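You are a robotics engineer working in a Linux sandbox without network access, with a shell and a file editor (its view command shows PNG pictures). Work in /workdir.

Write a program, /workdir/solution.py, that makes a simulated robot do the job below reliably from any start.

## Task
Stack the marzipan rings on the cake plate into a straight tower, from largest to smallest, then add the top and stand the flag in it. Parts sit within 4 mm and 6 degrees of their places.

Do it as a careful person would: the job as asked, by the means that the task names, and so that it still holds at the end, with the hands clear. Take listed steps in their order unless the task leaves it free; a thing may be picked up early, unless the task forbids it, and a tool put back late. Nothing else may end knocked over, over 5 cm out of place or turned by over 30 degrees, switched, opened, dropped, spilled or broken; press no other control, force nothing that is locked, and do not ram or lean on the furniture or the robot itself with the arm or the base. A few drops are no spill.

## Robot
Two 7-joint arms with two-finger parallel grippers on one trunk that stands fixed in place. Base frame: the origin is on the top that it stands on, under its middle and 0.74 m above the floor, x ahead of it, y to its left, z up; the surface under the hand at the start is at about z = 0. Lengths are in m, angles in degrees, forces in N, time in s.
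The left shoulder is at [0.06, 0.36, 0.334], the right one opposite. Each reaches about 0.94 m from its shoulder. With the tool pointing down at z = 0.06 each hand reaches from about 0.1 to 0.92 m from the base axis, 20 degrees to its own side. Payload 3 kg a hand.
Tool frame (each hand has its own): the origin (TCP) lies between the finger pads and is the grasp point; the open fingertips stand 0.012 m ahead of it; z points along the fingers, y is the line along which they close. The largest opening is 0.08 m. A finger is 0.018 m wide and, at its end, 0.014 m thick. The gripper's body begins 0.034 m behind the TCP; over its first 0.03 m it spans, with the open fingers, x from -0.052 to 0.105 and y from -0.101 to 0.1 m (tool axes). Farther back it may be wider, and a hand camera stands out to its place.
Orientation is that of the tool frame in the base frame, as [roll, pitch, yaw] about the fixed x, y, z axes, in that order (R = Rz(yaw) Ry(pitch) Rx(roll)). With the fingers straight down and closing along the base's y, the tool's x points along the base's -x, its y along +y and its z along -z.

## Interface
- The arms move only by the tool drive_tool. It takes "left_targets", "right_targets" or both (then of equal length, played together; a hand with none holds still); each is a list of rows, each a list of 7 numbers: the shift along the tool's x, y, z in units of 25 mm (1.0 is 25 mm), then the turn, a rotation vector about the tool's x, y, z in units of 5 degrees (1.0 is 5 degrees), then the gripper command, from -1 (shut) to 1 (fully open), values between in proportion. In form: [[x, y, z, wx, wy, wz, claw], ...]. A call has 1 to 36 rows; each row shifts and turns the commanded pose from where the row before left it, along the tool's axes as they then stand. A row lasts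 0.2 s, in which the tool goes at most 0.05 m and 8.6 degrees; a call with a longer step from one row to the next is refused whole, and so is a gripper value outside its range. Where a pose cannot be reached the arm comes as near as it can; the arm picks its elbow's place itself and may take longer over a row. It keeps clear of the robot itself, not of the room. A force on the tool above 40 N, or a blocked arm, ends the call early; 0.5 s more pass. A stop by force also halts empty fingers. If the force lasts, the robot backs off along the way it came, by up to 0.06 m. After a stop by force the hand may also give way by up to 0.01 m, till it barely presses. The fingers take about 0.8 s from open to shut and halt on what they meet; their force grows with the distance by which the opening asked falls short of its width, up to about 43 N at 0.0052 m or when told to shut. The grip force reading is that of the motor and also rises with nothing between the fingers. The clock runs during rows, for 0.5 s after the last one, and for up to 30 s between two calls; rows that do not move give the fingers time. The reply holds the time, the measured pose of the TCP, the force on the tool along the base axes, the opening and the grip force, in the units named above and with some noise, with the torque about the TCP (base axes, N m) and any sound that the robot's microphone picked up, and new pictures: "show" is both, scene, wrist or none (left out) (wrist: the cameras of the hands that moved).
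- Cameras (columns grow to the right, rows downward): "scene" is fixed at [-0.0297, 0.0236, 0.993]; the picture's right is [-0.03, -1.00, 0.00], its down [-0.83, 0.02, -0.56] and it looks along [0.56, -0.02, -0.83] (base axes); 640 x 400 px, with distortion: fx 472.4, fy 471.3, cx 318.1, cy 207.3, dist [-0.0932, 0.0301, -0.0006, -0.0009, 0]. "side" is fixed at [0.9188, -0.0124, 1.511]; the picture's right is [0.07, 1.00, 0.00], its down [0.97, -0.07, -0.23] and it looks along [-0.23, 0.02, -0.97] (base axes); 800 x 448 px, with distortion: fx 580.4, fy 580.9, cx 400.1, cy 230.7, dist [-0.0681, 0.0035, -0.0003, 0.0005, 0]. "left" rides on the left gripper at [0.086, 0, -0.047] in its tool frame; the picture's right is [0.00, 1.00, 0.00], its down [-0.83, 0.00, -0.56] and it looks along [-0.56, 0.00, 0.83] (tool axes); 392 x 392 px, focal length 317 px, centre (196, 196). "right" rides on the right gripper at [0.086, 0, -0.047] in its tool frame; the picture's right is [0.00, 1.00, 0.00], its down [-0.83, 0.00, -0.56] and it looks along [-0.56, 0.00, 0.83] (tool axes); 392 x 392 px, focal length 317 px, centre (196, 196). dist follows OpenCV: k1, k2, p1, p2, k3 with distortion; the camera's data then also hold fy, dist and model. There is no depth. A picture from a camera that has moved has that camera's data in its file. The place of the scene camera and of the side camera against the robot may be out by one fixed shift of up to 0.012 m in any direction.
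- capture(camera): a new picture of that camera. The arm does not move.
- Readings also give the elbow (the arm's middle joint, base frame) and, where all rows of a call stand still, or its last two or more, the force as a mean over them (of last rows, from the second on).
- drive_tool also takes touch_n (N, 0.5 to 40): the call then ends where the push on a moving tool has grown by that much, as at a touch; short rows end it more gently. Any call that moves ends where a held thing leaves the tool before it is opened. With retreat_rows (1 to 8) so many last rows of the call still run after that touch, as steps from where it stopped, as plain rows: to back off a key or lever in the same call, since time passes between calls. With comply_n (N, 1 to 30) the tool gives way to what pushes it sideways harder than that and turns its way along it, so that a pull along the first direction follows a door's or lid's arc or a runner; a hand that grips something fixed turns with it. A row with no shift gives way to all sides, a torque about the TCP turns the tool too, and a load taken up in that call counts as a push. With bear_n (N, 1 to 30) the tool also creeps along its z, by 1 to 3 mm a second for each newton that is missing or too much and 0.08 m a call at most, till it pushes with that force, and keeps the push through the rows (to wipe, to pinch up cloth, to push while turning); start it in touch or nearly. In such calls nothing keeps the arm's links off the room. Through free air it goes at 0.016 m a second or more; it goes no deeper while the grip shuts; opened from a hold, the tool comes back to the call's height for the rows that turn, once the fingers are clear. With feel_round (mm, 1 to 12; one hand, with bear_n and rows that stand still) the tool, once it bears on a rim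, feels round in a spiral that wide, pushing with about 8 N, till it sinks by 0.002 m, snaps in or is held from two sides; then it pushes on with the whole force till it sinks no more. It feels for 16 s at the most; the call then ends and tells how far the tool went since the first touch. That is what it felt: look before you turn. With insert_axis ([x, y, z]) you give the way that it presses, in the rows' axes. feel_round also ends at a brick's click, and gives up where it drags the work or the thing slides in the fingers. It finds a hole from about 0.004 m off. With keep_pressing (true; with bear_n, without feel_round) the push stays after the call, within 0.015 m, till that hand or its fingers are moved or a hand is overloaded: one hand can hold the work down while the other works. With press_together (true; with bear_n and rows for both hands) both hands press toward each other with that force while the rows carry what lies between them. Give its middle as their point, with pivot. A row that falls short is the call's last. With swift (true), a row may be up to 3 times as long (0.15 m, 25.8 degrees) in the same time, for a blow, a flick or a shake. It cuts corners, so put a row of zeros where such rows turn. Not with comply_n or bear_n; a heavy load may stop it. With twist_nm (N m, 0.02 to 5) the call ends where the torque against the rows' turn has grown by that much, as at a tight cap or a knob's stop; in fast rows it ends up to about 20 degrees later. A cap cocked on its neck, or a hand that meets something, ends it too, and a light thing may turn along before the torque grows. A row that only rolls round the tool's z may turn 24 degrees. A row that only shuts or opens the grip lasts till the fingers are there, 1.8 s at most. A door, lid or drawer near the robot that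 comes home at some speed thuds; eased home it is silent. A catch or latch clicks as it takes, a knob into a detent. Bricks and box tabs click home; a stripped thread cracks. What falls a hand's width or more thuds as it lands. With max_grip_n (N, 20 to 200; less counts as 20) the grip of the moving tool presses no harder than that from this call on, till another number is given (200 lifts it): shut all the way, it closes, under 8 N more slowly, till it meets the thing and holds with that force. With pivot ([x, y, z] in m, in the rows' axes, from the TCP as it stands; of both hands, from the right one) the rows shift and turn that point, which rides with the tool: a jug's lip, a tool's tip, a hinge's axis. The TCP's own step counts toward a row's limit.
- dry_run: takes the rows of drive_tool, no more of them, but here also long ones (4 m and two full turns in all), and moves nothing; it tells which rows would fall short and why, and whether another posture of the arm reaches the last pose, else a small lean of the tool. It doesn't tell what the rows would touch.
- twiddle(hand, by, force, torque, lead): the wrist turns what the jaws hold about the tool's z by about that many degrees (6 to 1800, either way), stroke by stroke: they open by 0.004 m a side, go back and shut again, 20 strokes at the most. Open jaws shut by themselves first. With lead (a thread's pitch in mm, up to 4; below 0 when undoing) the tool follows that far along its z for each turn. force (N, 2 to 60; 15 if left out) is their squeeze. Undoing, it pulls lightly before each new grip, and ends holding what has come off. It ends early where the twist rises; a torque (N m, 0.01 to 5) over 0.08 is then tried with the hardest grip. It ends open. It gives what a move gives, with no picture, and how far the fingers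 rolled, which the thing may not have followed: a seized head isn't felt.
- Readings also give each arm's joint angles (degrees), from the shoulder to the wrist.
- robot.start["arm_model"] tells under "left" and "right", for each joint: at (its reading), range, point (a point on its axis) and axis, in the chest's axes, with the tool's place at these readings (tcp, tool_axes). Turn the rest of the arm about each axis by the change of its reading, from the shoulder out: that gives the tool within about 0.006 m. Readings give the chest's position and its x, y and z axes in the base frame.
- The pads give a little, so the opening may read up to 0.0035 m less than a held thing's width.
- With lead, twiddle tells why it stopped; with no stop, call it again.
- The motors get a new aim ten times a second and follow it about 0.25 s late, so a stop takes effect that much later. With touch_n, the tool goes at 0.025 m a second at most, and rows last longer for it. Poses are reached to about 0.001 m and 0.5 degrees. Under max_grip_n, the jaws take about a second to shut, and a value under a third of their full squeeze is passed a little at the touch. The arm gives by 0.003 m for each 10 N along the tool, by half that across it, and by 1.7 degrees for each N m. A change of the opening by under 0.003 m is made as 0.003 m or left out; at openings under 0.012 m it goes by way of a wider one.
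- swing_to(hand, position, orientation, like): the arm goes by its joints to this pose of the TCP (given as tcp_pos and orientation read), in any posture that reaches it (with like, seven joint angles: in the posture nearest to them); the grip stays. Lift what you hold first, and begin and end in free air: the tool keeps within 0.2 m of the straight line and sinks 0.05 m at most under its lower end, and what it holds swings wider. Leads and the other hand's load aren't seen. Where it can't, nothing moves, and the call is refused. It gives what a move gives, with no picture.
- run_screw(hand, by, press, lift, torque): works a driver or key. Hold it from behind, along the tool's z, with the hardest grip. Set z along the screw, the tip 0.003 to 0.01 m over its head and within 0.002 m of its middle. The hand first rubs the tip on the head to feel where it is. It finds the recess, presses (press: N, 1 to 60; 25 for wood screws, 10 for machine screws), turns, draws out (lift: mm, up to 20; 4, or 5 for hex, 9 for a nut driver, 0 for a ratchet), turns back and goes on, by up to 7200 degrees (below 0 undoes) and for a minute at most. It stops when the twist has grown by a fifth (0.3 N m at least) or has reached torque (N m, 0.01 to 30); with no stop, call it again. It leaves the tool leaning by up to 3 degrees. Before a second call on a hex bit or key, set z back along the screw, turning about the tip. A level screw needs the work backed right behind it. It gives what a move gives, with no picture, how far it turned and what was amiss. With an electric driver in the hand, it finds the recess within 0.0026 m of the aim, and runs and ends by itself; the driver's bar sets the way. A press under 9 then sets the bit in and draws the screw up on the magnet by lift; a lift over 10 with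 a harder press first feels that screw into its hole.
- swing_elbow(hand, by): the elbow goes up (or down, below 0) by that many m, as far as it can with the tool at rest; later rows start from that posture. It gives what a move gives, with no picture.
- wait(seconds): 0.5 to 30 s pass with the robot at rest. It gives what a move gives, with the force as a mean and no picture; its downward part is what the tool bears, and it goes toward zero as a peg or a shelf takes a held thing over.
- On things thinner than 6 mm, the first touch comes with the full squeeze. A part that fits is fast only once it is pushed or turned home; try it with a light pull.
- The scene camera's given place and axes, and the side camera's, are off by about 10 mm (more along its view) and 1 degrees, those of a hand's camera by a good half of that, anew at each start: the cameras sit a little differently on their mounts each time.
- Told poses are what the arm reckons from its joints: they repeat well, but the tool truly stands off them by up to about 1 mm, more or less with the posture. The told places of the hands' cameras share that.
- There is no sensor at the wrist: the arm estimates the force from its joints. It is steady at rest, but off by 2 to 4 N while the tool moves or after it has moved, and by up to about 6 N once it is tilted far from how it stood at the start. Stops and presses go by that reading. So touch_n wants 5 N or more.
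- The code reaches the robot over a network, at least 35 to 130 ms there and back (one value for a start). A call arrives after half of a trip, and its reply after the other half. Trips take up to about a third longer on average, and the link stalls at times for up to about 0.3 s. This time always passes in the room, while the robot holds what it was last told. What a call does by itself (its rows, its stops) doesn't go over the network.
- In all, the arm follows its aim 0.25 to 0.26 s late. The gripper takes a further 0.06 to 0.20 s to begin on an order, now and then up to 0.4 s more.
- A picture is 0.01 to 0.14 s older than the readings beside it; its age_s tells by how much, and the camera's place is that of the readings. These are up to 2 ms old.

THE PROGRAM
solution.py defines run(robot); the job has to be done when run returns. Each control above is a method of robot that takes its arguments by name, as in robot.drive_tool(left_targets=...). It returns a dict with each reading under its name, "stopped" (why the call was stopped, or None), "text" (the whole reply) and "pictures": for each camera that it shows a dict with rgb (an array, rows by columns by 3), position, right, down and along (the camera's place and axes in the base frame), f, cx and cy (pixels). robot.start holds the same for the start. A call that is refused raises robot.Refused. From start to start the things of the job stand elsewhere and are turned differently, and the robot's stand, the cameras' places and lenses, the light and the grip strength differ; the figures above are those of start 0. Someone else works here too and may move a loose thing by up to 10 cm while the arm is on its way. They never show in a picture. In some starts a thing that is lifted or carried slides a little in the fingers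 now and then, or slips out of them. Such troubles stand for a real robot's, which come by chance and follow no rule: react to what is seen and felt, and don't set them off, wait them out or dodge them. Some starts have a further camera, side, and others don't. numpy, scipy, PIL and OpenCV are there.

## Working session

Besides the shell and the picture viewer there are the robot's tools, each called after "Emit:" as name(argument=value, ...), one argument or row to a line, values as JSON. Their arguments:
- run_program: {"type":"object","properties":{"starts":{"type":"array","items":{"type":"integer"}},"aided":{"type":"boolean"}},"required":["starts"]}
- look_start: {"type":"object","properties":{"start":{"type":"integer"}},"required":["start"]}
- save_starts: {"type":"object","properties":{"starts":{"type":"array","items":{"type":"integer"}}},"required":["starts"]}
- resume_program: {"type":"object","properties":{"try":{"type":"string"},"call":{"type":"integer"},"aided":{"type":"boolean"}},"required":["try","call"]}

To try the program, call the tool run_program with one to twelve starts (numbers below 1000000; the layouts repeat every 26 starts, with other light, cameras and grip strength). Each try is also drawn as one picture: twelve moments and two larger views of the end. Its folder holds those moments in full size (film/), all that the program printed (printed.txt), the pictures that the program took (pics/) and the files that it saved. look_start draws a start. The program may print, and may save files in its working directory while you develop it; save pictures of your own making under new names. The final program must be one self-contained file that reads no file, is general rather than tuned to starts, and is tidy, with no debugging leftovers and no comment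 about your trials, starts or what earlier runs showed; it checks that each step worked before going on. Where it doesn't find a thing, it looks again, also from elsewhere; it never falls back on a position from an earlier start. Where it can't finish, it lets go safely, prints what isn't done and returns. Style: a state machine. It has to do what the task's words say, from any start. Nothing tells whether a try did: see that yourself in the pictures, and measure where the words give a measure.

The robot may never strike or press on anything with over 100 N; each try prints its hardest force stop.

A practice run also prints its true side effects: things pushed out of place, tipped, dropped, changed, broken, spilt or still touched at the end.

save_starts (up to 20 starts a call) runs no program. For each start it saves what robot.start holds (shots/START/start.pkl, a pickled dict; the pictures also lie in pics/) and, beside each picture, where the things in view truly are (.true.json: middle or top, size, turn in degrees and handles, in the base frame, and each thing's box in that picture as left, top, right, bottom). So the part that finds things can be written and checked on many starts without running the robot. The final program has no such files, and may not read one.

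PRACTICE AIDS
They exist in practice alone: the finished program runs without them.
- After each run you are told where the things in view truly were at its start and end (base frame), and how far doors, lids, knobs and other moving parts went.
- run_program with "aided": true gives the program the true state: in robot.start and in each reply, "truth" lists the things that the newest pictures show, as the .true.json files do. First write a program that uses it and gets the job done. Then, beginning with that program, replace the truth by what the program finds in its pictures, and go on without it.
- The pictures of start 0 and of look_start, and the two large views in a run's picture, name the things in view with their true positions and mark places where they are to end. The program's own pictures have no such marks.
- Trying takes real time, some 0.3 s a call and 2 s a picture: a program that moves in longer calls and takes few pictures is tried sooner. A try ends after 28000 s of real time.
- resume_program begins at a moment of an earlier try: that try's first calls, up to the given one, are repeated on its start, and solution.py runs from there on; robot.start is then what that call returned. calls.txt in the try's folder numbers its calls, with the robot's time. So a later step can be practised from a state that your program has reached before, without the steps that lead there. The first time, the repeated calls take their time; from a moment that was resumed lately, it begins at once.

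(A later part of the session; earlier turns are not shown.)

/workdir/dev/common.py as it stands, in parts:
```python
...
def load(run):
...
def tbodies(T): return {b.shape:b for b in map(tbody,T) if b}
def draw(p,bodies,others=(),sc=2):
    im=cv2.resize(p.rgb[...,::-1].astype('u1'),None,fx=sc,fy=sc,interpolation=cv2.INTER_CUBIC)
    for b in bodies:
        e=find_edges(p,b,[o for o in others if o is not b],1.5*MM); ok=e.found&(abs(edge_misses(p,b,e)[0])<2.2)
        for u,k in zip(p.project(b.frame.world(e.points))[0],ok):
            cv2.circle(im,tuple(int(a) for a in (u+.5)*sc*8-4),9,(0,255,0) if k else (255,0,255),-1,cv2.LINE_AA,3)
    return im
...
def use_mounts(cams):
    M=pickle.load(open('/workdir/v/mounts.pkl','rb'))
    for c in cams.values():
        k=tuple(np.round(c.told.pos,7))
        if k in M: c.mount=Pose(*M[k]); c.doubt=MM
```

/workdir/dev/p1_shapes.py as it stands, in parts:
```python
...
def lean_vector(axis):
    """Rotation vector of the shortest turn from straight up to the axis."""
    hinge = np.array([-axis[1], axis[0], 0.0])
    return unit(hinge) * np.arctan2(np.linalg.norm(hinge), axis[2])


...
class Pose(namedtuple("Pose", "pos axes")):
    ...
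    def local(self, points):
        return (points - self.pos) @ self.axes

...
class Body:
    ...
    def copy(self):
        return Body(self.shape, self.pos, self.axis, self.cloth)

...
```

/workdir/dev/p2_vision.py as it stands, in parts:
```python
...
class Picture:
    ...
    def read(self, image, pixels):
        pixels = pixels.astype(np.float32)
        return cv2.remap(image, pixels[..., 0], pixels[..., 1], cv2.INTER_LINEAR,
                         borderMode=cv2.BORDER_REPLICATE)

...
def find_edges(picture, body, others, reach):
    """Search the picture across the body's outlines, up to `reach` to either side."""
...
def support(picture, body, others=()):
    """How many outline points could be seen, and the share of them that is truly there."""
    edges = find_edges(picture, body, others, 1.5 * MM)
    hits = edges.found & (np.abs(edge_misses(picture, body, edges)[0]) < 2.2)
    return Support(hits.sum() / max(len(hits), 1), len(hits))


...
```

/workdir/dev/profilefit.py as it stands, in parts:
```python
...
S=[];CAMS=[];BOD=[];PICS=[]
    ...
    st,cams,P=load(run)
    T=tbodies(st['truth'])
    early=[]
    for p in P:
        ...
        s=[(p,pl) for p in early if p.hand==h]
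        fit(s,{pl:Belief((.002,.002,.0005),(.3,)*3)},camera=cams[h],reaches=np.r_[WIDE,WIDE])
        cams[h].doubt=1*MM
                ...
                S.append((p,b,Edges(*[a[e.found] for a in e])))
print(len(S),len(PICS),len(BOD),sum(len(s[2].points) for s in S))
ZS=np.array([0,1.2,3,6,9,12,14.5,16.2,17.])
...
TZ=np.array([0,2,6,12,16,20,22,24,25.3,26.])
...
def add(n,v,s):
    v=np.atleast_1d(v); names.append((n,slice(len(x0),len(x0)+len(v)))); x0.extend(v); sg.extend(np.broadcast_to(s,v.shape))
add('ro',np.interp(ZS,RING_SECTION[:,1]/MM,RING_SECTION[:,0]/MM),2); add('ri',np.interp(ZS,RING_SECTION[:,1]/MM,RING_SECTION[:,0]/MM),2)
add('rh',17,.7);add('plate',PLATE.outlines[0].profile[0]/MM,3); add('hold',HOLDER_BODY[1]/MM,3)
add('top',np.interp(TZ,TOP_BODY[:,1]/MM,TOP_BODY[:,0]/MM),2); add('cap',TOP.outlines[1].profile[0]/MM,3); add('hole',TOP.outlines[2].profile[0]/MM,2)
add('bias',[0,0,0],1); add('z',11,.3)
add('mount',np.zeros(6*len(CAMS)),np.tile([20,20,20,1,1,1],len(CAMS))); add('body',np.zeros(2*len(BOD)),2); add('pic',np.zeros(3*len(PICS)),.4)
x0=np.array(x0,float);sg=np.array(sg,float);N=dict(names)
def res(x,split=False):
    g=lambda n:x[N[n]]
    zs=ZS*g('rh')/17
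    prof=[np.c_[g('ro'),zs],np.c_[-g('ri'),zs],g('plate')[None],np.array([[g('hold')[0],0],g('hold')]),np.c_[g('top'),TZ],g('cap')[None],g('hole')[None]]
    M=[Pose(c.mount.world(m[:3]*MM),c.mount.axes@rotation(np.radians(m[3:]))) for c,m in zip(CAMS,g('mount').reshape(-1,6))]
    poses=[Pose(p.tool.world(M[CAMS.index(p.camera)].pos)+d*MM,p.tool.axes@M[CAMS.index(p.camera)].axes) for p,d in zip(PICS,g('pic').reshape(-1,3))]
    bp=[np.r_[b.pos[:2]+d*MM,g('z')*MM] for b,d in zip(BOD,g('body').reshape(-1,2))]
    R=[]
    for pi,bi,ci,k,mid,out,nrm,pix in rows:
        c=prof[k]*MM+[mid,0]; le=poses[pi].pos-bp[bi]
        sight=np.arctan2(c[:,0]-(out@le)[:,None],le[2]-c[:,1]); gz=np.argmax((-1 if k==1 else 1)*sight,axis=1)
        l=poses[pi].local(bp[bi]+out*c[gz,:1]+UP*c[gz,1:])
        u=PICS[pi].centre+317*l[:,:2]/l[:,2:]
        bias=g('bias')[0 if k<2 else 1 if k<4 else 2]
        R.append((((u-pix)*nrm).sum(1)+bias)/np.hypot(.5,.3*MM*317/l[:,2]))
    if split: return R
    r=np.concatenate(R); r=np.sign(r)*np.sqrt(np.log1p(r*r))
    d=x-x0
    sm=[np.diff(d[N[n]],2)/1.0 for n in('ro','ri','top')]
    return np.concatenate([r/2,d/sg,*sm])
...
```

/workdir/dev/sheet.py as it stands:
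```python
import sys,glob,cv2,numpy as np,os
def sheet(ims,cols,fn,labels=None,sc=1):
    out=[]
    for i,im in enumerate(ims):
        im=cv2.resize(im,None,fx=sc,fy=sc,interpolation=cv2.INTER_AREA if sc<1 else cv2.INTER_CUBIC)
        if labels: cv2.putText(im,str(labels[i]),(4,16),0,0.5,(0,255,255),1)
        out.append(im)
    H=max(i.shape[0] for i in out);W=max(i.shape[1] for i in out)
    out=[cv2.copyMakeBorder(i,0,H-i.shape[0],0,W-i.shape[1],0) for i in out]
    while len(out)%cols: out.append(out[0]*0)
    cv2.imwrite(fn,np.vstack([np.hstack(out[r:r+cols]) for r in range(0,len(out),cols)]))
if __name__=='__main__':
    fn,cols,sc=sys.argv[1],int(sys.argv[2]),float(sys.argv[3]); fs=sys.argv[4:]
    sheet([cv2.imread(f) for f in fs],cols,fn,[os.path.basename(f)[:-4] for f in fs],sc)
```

Emit:
run_program(
  starts=[9],
  aided=true,
)

```text
start 9: the program ran to its end; ended at 229 s after 142 calls; force stops 0; side effects: none; picture: runs/006_start9/film.png
truly, at the start (base frame, m): blue-rimmed cake plate middle [0.467, -0.003, 0.02], turned 90.0 degrees; marzipan ring middle [0.363, -0.366, 0.02], turned -32.0 degrees; marzipan ring middle [0.421, 0.182, 0.02], turned 90.0 degrees; marzipan ring middle [0.631, -0.408, 0.02], turned 59.0 degrees; marzipan ring middle [0.373, 0.382, 0.02], turned 44.0 degrees; marzipan ring middle [0.407, -0.173, 0.02], turned -176.0 degrees; marzipan ring middle [0.621, 0.405, 0.02], turned -53.0 degrees; marzipan ring middle [0.569, -0.207, 0.02], turned 90.0 degrees; marzipan ring middle [0.579, 0.25, 0.02], turned -142.0 degrees; marzipan ring middle [0.638, -0.127, 0.02], turned 90.0 degrees; marzipan ring middle [0.678, 0.217, 0.02], turned -1.0 degrees; marzipan top middle [0.675, -0.031,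 0.024], turned -122.0 degrees; cake flag middle [0.637, 0.07, 0.064], turned 90.0 degrees; cake board middle [0.512, -0.003, 0.013], turned 90.0 degrees
truly, at the end (base frame, m): blue-rimmed cake plate middle [0.467, -0.003, 0.02], turned 90.0 degrees; marzipan ring middle [0.366, -0.368, 0.02], turned -34.0 degrees; marzipan ring middle [0.421, 0.182, 0.02], turned 90.0 degrees; marzipan ring middle [0.631, -0.408, 0.02], turned 59.0 degrees; marzipan ring middle [0.373, 0.382, 0.02], turned 44.0 degrees; marzipan ring middle [0.407, -0.173, 0.02], turned -176.0 degrees; marzipan ring middle [0.621, 0.405, 0.02], turned -53.0 degrees; marzipan ring middle [0.572, -0.208, 0.02], turned 89.0 degrees; marzipan ring middle [0.578, 0.251, 0.02], turned -144.0 degrees; marzipan ring middle [0.639, -0.128, 0.02], turned 90.0 degrees; marzipan ring middle [0.677, 0.217, 0.02], turned -2.0 degrees; marzipan top middle [0.675, -0.033, 0.024], turned -122.0 degrees; cake flag middle [0.637, 0.07, 0.064], turned 90.0 degrees; cake board middle [0.512, -0.003, 0.013], turned 90.0 degrees
9, 0.6419]
chest position: [-0.0001, 0.0, 0.334]
chest axes: [[1.0, 0.0, 0.0], [0.0, 1.0, 0.0], [0.0, 0.0, 1.0]]
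{'stopped': None, 'text': 'left hand would fall short: row 1 (row 1: the arm is stretched; short by 0.124 m and 0.0 degrees; no clear posture reaches the last pose from here)', 'left hand would fall short': 'row 1 (row 1: the arm is stretched; short by 0.124 m and 0.0 degrees; no clear posture reaches the last pose from here)', 'truth': [{'name': 'blue-rimmed cake plate', 'centre': [0.467, -0.003, 0.02], 'size': [0.184, 0.184, 0.018], 'yaw': 90.0, 'tilt': 0, 'foot_top_z': [0.011, 0.029]}, {'name': 'marzipan ring', 'centre': [0.366, -0.368, 0.02], 'size': [0.145, 0.145, 0.017], 'yaw': -34.0, 'tilt': 0, 'foot_top_z': [0.011, 0.028]}, {'name': 'marzipan ring', 'centre': [0.421, 0.182, 0.02], 'size': [0.135, 0.135, 0.017], 'yaw': 90.0, 'tilt': 0, 'foot_top_z': [0.011, 0.028]}, {'name': 'marzipan ring', 'centre': [0.631, -0.408, 0.02], 'size': [0.125, 0.125, 0.017], 'yaw': 59.0, 'tilt': 0, 'foot_top_z': [0.011, 0.028]}, {'name': 'marzipan ring', 'centre': [0.373, 0.382, 0.02], 'size': [0.115, 0.115, 0.017], 'yaw': 44.0, 'tilt': 0, 'foot_top_z': [0.011, 0.028]}, {'name': 'marzipan ring', 'centre': [0.407, -0.173, 0.02], 'size': [0.105, 0.105, 0.017], 'yaw': -176.0, 'tilt': 0, 'foot_top_z': [0.011, 0.028]}, {'name': 'marzipan ring', 'centre': [0.621, 0.405, 0.02], 'size': [0.095, 0.095, 0.017], 'yaw': -53.0, 'tilt': 0, 'foot_top_z': [0.011, 0.028]}, {'name': 'marzipan ring', 'centre': [0.572, -0.208, 0.02], 'size': [0.085, 0.085, 0.017], 'yaw': 89.0, 'tilt': 0, 'foot_top_z': [0.011, 0.028]}, {'name': 'marzipan ring', 'centre': [0.578, 0.251, 0.02], 'size': [0.075, 0.075, 0.017], 'yaw': -144.0, 'tilt': 0, 'foot_top_z': [0.011, 0.028]}, {'name': 'marzipan ring', 'centre': [0.639, -0.128, 0.02], 'size': [0.065, 0.065, 0.017], 'yaw': 90.0, 'tilt': 0, 'foot_top_z': [0.011, 0.028]},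 {'name': 'marzipan ring', 'centre': [0.677, 0.217, 0.02], 'size': [0.055, 0.055, 0.017], 'yaw': -2.0, 'tilt': 0, 'foot_top_z': [0.011, 0.028]}, {'name': 'marzipan top', 'centre': [0.675, -0.033, 0.024], 'size': [0.042, 0.042, 0.026], 'yaw': -122.0, 'tilt': 0, 'foot_top_z': [0.011, 0.037]}, {'name': 'cake flag', 'centre': [0.637, 0.07, 0.064], 'size': [0.053, 0.013, 0.106], 'yaw': 90.0, 'tilt': 1, 'foot_top_z': [0.01, 0.117]}, {'name': 'cake board', 'centre': [0.512, -0.003, 0.013], 'size': [0.86, 0.34, 0.025], 'yaw': 90.0, 'tilt': 0, 'foot_top_z': [0.0, 0.025]}], 'pictures': {}}
```

```bash
cd /workdir; grep "^##" runs/006_start9/printed.txt; grep -A3 "right_joint angles\|left_joint angles" runs/006_start9/printed.txt | grep "joint\|elbow\|time"; grep time_s runs/006_start9/printed.txt; grep -B1 -m1 "^time_s" runs/006_start9/printed.txt | cut -c1-250; cat > /tmp/a.py <<'E'
exec(open('/workdir/dev/common.py').read())
st,cams,P=load('006_start9'); use_mounts(cams)
Q=[p for p in P if not p.tag.startswith('lift')]
sheet([p.rgb[...,::-1].astype('u1') for p in Q],5,'v/a.png',[p.tag for p in Q],1)
E
python3 /tmp/a.py
```

```text
## ('ring', 0.145) asked 0.018 gap 0.018 F 1.4
## lifted [0.364, -0.367, 0.034] 12 gap 0.0192 F 3.8 [0.96, 3.05, 1.21] [-0.34, 0.11, 0.05]
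## ('ring', 0.145) asked 0.017 gap 0.018 F 2.1
## lifted [0.364, -0.366, 0.039] 9 gap 0.0186 F 2.8 [-0.17, 1.8, -0.21] [-0.44, 0.0, -0.02]
## ('ring', 0.145) asked 0.016 gap 0.0178 F 3.8
## lifted [0.366, -0.368, 0.049] 1 gap 0.0176 F 3.8 [-1.4, 2.0, -0.89] [-0.37, -0.12, 0.03]
## ('ring', 0.145) asked 0.015 gap 0.0176 F 6.2
## lifted [0.366, -0.367, 0.049] 1 gap 0.0176 F 6.4 [-0.81, 2.59, -0.47] [-0.53, -0.04, -0.05]
## ('ring', 0.085) asked 0.0175 gap 0.0184 F 1.5
## lifted [0.568, -0.207, 0.048] 0 gap 0.0184 F 2.0 [1.09, 1.93, 0.99] [-0.45, 0.18, -0.09]
## ('ring', 0.085) asked 0.0165 gap 0.018 F 3.6
## lifted [0.57, -0.209, 0.048] 0 gap 0.018 F 3.1 [1.16, 0.85, -1.18] [-0.29, 0.15, -0.1]
## ('ring', 0.085) asked 0 gap 0.0164 F 21.6
## lifted [0.571, -0.209, 0.05] 0 gap 0.016 F 21.0 [-0.68, 1.75, -0.94] [-0.24, -0.04, 0.0]
## ('ring', 0.065) asked 0.064 gap 0.0642 F 1.3
## lifted [0.638, -0.127, 0.049] 0 gap 0.064 F 1.0 [0.23, 3.16, -0.49] [-0.74, -0.07, -0.04]
## ('ring', 0.065) asked 0.0625 gap 0.0634 F 2.4
## lifted [0.639, -0.129, 0.049] 0 gap 0.0634 F 2.9 [-0.36, 1.91, -0.27] [-0.31, 0.04, 0.02]
## ('ring', 0.065) asked 0.061 gap 0.0628 F 3.8
## lifted [0.638, -0.128, 0.049] 0 gap 0.0628 F 3.8 [-0.03, 1.49, -0.19] [-0.18, 0.04, -0.03]
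## ('top',) asked 0.041 gap 0.0414 F 1.0
## lifted [0.676, -0.031, 0.055] 1 gap 0.0414 F 1.3 [0.04, 2.73, 1.36] [-0.28, -0.01, 0.11]
## ('top',) asked 0.04 gap 0.0408 F 2.4
## lifted [0.675, -0.032, 0.054] 0 gap 0.0408 F 2.1 [-0.09, 2.27, -0.32] [-0.24, 0.03, -0.12]
## ('top',) asked 0.0385 gap 0.0404 F 3.4
## lifted [0.676, -0.033, 0.055] 0 gap 0.0404 F 3.6 [0.67, 2.07, -1.2] [-0.35, 0.01, 0.04]
## ('ring', 0.055) asked 0 gap 0.0504 F 20.8
## lifted [0.677, 0.217, 0.05] 0 gap 0.0504 F 20.7 [-0.47, 1.61, -2.73] [-0.22, 0.03, -0.12]
## ('ring', 0.075) asked 0 gap 0.017 F 21.3
## lifted [0.578, 0.251, 0.05] 0 gap 0.017 F 20.8 [-0.31, 0.28, -2.86] [-0.19, 0.06, 0.04]
left_joint angles: [-4.6, 1.8, -4.8, 121.4, 0.2, 56.8, -9.5]
left_elbow: [0.151, 0.374, 0.6471]
right_joint angles: [-9.0, 5.1, -0.2, 117.1, 0.3, 57.8, -9.3]
right_elbow: [0.169, -0.3782, 0.6409]
left_joint angles: [8.6, 7.7, 3.5, 130.0, -1.0, 42.5, 12.9]
left_elbow: [0.182, 0.337, 0.636]
right_joint angles: [-8.9, 5.1, -0.3, 117.1, 0.2, 57.9, -9.4]
right_elbow: [0.1689, -0.3769, 0.6419]
time_s: 193.0
time_s: 228.9
 right t 190.8 err [0.3 0.  0.1] [ 0.1 -0.1  0.2] F [0.0, 3.4, 0.1] gap 0.08 0.1 None q [32.7, 33.8, -5.6, 90.0, 3.8, 56.3, -53.9]
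time_s: 193.0
```

View /workdir/v/a.png

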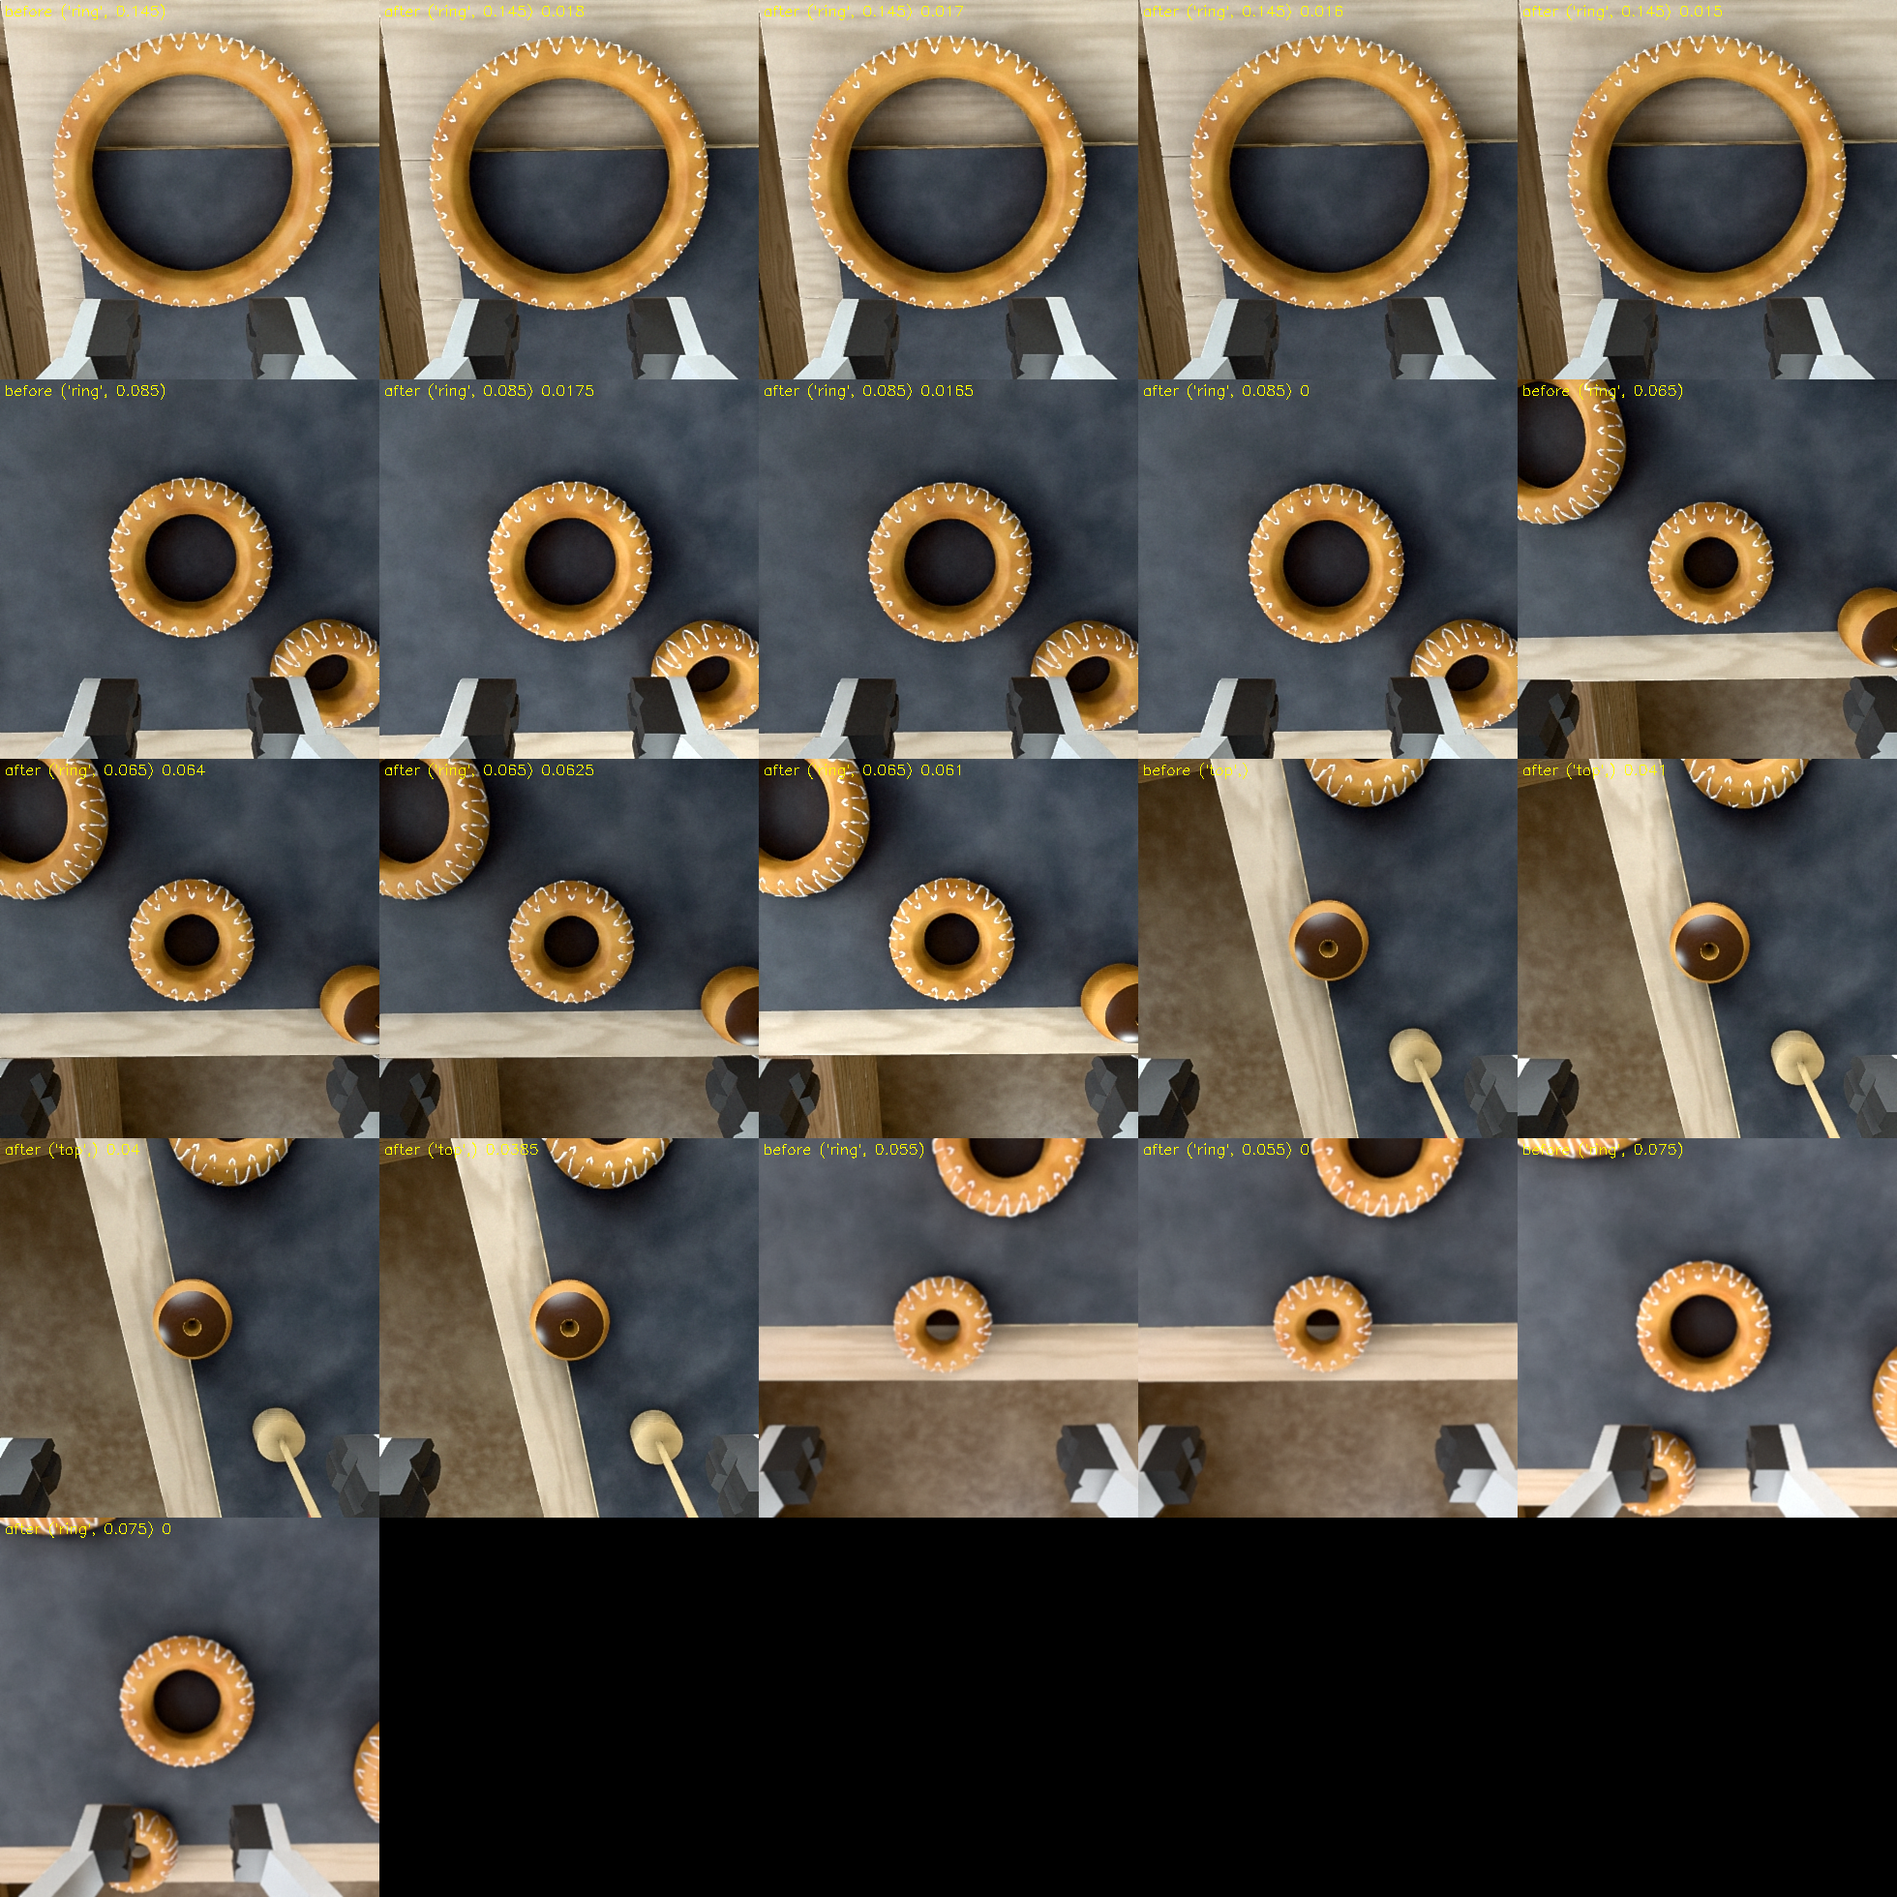

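```bash
cd /workdir; cat > /tmp/a.py <<'E'
exec(open('/workdir/dev/common.py').read())
st,cams,P=load('006_start9'); use_mounts(cams)
ims=[];labs=[]
for k,p in enumerate(P):
    if not p.tag.startswith('lift'): continue
    name=eval(p.tag[5:p.tag.index(')')+1]); sh=TOP if name[0]=='top' else RINGS[round((.145-name[1])/.01)]
    b=tbodies(P[k-1].truth)[sh]; b.pos[2]=.0112; t0=b.pos.copy()
    fit([(P[k-1],b)],{b:LOOSE}); print(p.tag,'board err',(b.pos-t0)*1000,round(b.tilt,1),support(P[k-1],b).share)
    t=tbodies(p.truth)[sh]
    for bel in (Belief((.005,.005,.005),(8,8,8)),Belief((.004,.0007,.004),(2,8,1),p.tool.axes)):
        d=t.copy(); fit([(p,d)],{d:bel},reaches=WIDE[1:])
        print('    ',p.tool.local(t.pos)*1000,t.ttilt,(p.tool.local(d.pos)-p.tool.local(t.pos))*1000,np.degrees(lean_vector(d.axis)@p.tool.axes),round(support(p,d).share,2))
    ims.append(draw(p,[d],sc=1)); labs.append(p.tag)
sheet(ims,5,'v/a.png',labs)
E
python3 /tmp/a.py
```

```text
lift ('ring', 0.145) 0.018 board err [-0.14  0.65  0.25] 1.5 0.9230769230769231
     [-0.88 62.14 29.83] 12 [-0.11 -1.16 -0.83] [10.57 -0.5   0.01] 0.94
     [-0.88 62.14 29.83] 12 [ 1.63  0.54 -3.77] [5.19 1.97 0.01] 0.67
lift ('ring', 0.145) 0.017 board err [0.03 0.04 0.46] 1.4 0.9073359073359073
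     [-0.47 62.79 24.77] 9 [ 0.67 -0.1   1.79] [7.3  2.68 0.02] 0.73
     [-0.47 62.79 24.77] 9 [ 0.57  0.46 -3.69] [2.91 0.83 0.01] 0.95
lift ('ring', 0.145) 0.016 board err [-0.14  0.3   0.29] 1.3 0.9073359073359073
     [-0.93 63.1  14.94] 1 [-0.82 -0.07  0.49] [ 0.23 -1.42 -0.  ] 1.0
     [-0.93 63.1  14.94] 1 [-0.73 -0.02  0.3 ] [ 0.02 -1.4  -0.  ] 1.0
lift ('ring', 0.145) 0.015 board err [ 0.11 -0.4   0.58] 1.3 0.9305019305019305
     [-0.93 63.36 14.36] 1 [-0.33 -0.11  0.77] [-0.05 -0.26 -0.  ] 1.0
     [-0.93 63.36 14.36] 1 [-0.27 -0.07  0.66] [-0.14 -0.27 -0.  ] 1.0
lift ('ring', 0.085) 0.0175 board err [0.47 0.2  0.54] 2.7 0.9613259668508287
     [-0.06 32.88 14.95] 0 [-0.96  0.24 -0.65] [-0.09 -1.08 -0.  ] 1.0
     [-0.06 32.88 14.95] 0 [-0.93  0.11 -0.75] [ 0.08 -1.15 -0.  ] 1.0
lift ('ring', 0.085) 0.0165 board err [0.43 0.78 0.49] 2.3 0.9613259668508287
     [-0.49 32.68 14.84] 0 [-0.5   0.47  0.32] [-0.   -0.87 -0.  ] 1.0
     [-0.49 32.68 14.84] 0 [-0.5   0.28  0.22] [ 0.19 -0.98 -0.  ] 1.0
lift ('ring', 0.085) 0 board err [0.43 0.01 0.51] 2.4 0.9668508287292817
     [-0.48 33.04 13.65] 0 [-2.   -2.71 -0.02] [ 4.69 -2.85 -0.  ] 0.83
     [-0.48 33.04 13.65] 0 [-0.96 -0.08  0.75] [ 0.45 -0.21  0.  ] 0.73
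lift ('ring', 0.065) 0.064 board err [1.12 0.59 0.22] 5.0 0.9694656488549618
     [-0.27 -0.07 14.5 ] 0 [-0.97  0.03 -0.72] [-0.24 -1.72  0.  ] 0.93
     [-0.27 -0.07 14.5 ] 0 [-0.97  0.02 -0.71] [-0.15 -1.72  0.  ] 0.93
lift ('ring', 0.065) 0.0625 board err [ 0.51  0.68 -0.04] 5.1 0.9694656488549618
     [ 0.03 -0.72 14.4 ] 0 [-1.14  0.63 -0.39] [-0.37 -1.38 -0.  ] 0.88
     [ 0.03 -0.72 14.4 ] 0 [-1.17  0.4  -0.35] [ 0.07 -1.38 -0.  ] 0.85
lift ('ring', 0.065) 0.061 board err [ 1.36  0.15 -0.15] 5.3 0.9847328244274809
     [ 0.27 -0.   14.6 ] 0 [-2.04 -0.06 -0.11] [-0.38 -1.67 -0.  ] 0.9
     [ 0.27 -0.   14.6 ] 0 [-2.02 -0.06 -0.12] [-0.27 -1.67 -0.  ] 0.9
lift ('top',) 0.041 board err [0.03 0.36 0.59] 0.6 1.0
     [ 0.41 -0.54 14.  ] 1 [-1.01  0.63 -0.5 ] [-0.74 -0.15 -0.  ] 1.0
     [ 0.41 -0.54 14.  ] 1 [-0.93  0.25 -0.55] [-0.04 -0.11 -0.  ] 1.0
lift ('top',) 0.04 board err [-0.05  0.71  0.86] 0.7 0.990909090909091
     [ 0.32 -0.22 14.4 ] 0 [-0.28  0.38 -0.43] [-0.56 -0.01 -0.  ] 1.0
     [ 0.32 -0.22 14.4 ] 0 [-0.33  0.15 -0.36] [-0.07  0.03 -0.  ] 1.0
lift ('top',) 0.0385 board err [-0.15  1.47  0.59] 0.6 1.0
     [ 0.63 -0.15 14.6 ] 0 [-0.99  0.22 -1.03] [-0.4   0.02 -0.  ] 1.0
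     [ 0.63 -0.15 14.6 ] 0 [-1.02  0.06 -0.93] [-0.08  0.18  0.  ] 1.0
lift ('ring', 0.055) 0 board err [ 2.78 -0.2   0.3 ] 16.2 0.9150943396226415
     [ 0.58 -0.07 14.2 ] 0 [-4.94 -2.2   3.66] [5.82 0.3  0.01] 0.57
     [ 0.58 -0.07 14.2 ] 0 [-3.24 -0.11  1.28] [-0.29 -0.74  0.  ] 0.45
lift ('ring', 0.075) 0 board err [1.26 0.05 1.52] 1.3 0.9358974358974359
     [  1.26 -27.66  13.68] 0 [-3.38  0.97  0.28] [-1.66 -2.6   0.02] 0.86
     [  1.26 -27.66  13.68] 0 [-3.93  0.32  1.12] [-0.52 -2.28  0.01] 0.83
```

View /workdir/v/a.png

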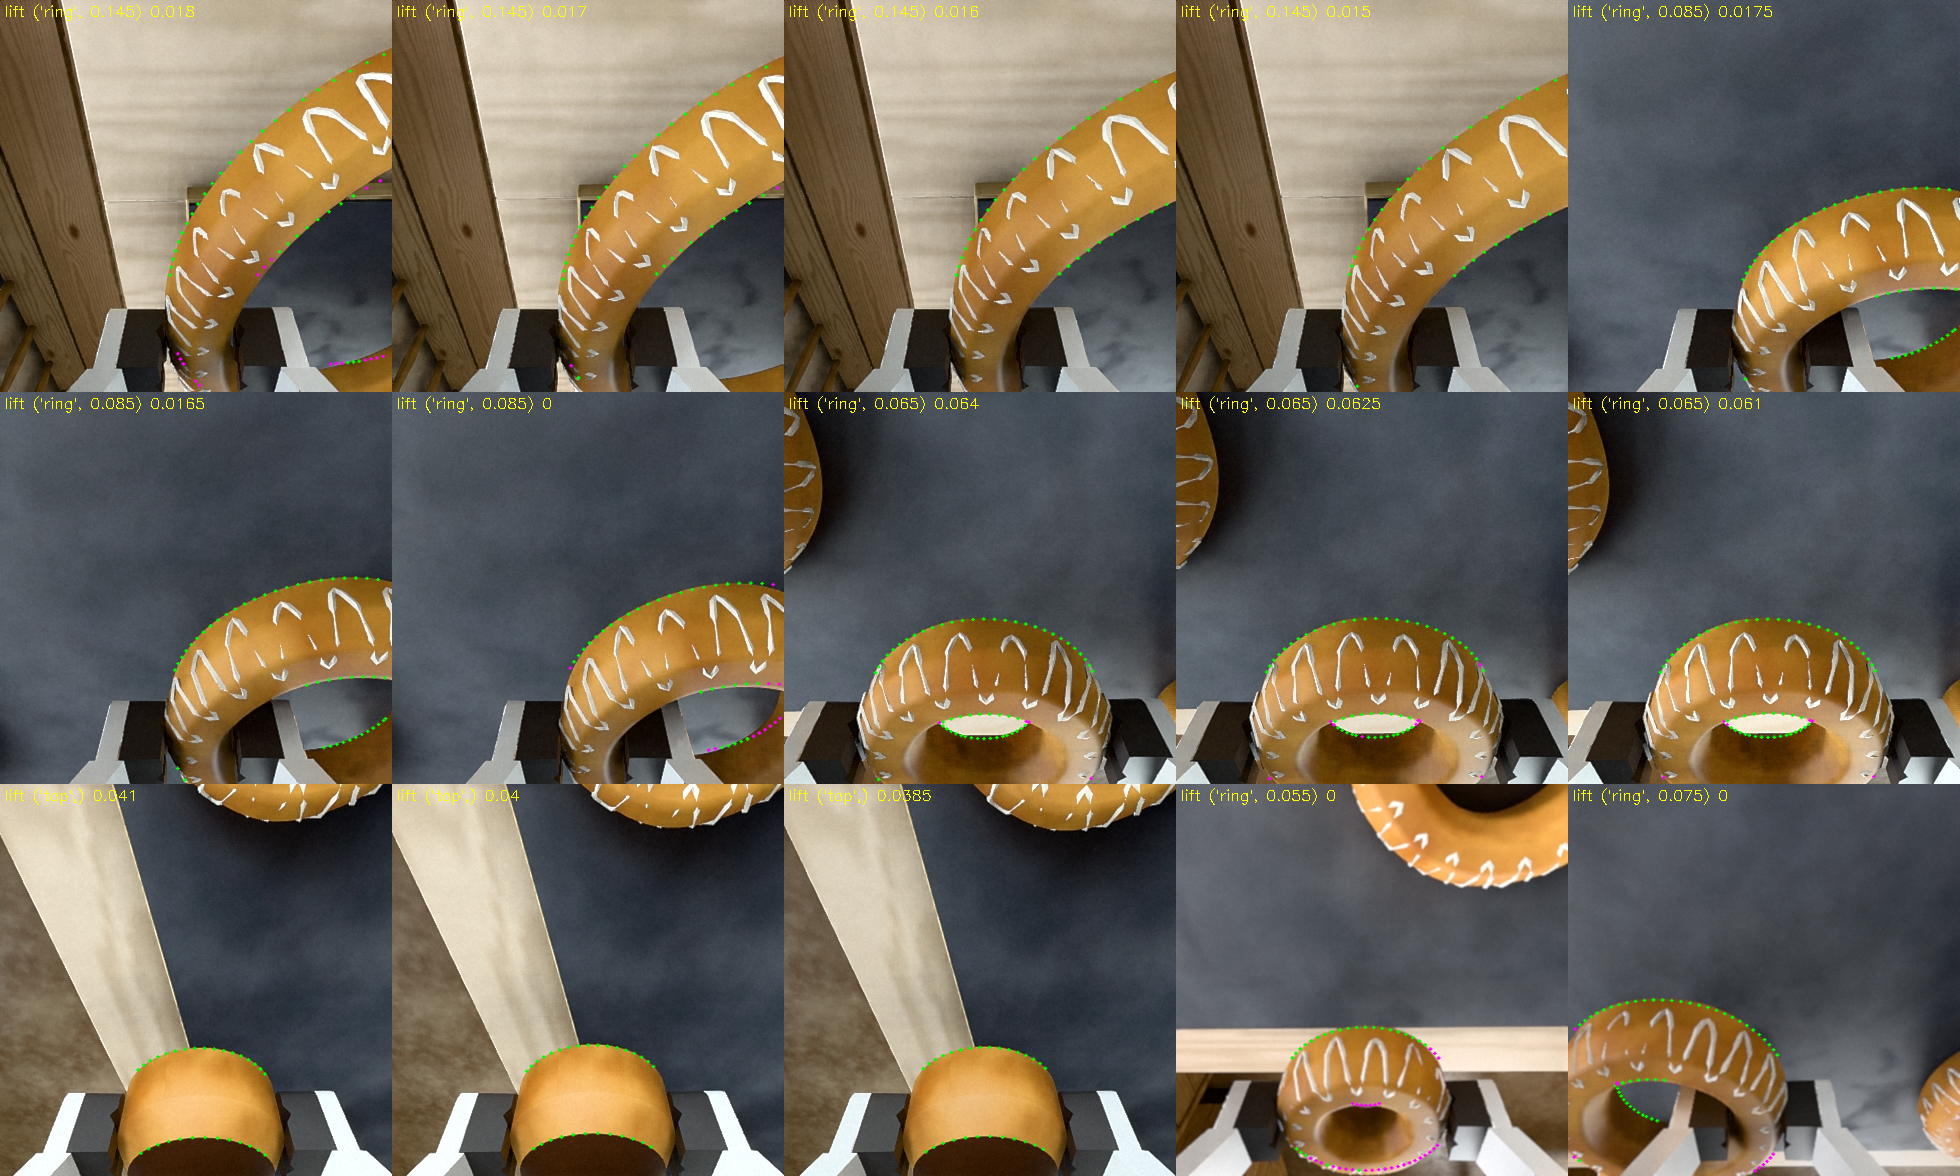

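```bash
cd /workdir; python3 - <<'E'
s=open('dev/profilefit.py').read()
s=s.replace("print(len(S),len(PICS)","""for b in BOD: b.dz=0; b.sz=.01
st,cams6,P6=load('006_start9')
for p in P6:
    if p.tag.endswith(') 0') or p.tag.startswith('lift') and p.tag.endswith(('0.145) 0.018','0.145) 0.017')): continue
    p.camera=cams[p.hand]
    name=eval(p.tag[p.tag.index('('):p.tag.index(')')+1]); sh=TOP if name[0]=='top' else RINGS[round((.145-name[1])/.01)]
    T=tbodies(p.truth); b=T[sh]; held=p.tag.startswith('lift')
    b.dz=(p.tool.pos[2]-.014-.0112)*1000 if held else 0; b.sz=.4 if held else .01
    b.pos[2]=.0112+b.dz*MM; t=b.pos.copy()
    fit([(p,b)],{b:Belief((.001,.001,.0005),(.3,)*3)},reaches=NARROW)
    e=find_edges(p,b,[],1.5*MM); b.pos=t; b.axis=UP
    PICS.append(p); BOD.append(b); S.append((p,b,Edges(*[a[e.found] for a in e])))
print(len(S),len(PICS)""")
s=s.replace("add('body',np.zeros(2*len(BOD)),2)","add('body',np.zeros(3*len(BOD)),np.concatenate([[.6,.6,b.sz] for b in BOD]))")
s=s.replace("bp=[np.r_[b.pos[:2]+d*MM,g('z')*MM] for b,d in zip(BOD,g('body').reshape(-1,2))]","bp=[np.r_[b.pos[:2],(g('z')+b.dz)*MM]+d*MM for b,d in zip(BOD,g('body').reshape(-1,3))]")
s=s.replace("add('z',11,.3)","add('z',11.2,.02)").replace("add('rh',17,.7)","add('rh',17,.7);add('rb',0.5,.7);add('tb',0.5,.7)").replace("zs=ZS*g('rh')/17","zs=g('rb')+ZS*(g('rh')-g('rb'))/17").replace("np.c_[g('top'),TZ]","np.c_[g('top'),TZ+g('tb')]")
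s=s.replace("        fit(s,{pl:","        fit(s,{pl:").replace("    T=tbodies(st['truth'])\n    early","    use_mounts(cams); T=tbodies(st['truth'])\n    early")
s=s.replace("np.array([[g('hold')[0],0],g('hold')])","np.array([[g('hold')[0],.3],g('hold')])")
open('dev/profilefit.py','w').write(s)
E
time python3 dev/profilefit.py | tail -n 32
```

```text
left (array([ 2.21,  0.71, -5.79]), array([0.04, 0.4 , 0.07]))
right (array([-0.17,  3.37,  5.88]), array([ 0.4 , -0.16,  0.36]))
263 87 50 27680
The maximum number of function evaluations is exceeded.
Function evaluations 12, initial cost 2.9339e+03, final cost 1.3945e+03, first-order optimality 1.07e+01.
ZS [ 0.   1.2  3.   6.   9.  12.  14.5 16.2 17. ] TZ [ 0.   2.   6.  12.  16.  20.  22.  24.  25.3 26. ]
ro [6.28 8.84 8.86 8.78 8.85 8.74 7.34 6.43 3.29]
ri [4.94 7.5  7.94 8.29 8.2  7.96 6.83 5.77 2.89]
rh [16.49]
rb [-0.1]
tb [-0.03]
plate [85.6  17.48]
hold [13.87 14.92]
top [19.38 20.85 20.88 20.89 20.68 18.2  16.83 13.99 10.93  9.13]
cap [17.03 22.13]
hole [ 4.52 27.54]
bias [ 0.19 -0.19  0.03]
z [11.21]
mount [[-1.01  1.2  -0.3   0.14  0.19  0.02]
 [-1.15  1.57 -0.58  0.27  0.2   0.01]
 [-1.03  0.55  0.53  0.12  0.17  0.2 ]]
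body 0.24655668701456124 pic [0.25 0.28 0.29]
0 12750 0.057790823084321416 0.896125906038097 0.9315294117647058
1 8933 -0.020352498189285154 0.5088100588717199 0.9894772192992276
2 2843 -0.0038533945155466384 0.3292181446048121 0.9897995075624341
3 820 0.060288134659679235 0.4774544322023083 0.9829268292682927
4 1229 0.015427748551363417 0.4809466367503074 0.9845402766476811
5 799 0.016747538993682594 0.3385890880951313 0.9899874843554443
6 306 0.08928608888424153 0.6521292238068558 0.9640522875816994
(array([ -3.15,   4.54, -13.52]), array([ 0.15,  0.25, -0.46]))
(array([ 1.06,  2.28, -6.36]), array([0.31, 0.6 , 0.08]))
(array([-1.2 ,  3.91,  6.41]), array([0.53, 0.01, 0.56]))
real	2m26.544s
user	2m32.954s
sys	0m4.472s
```

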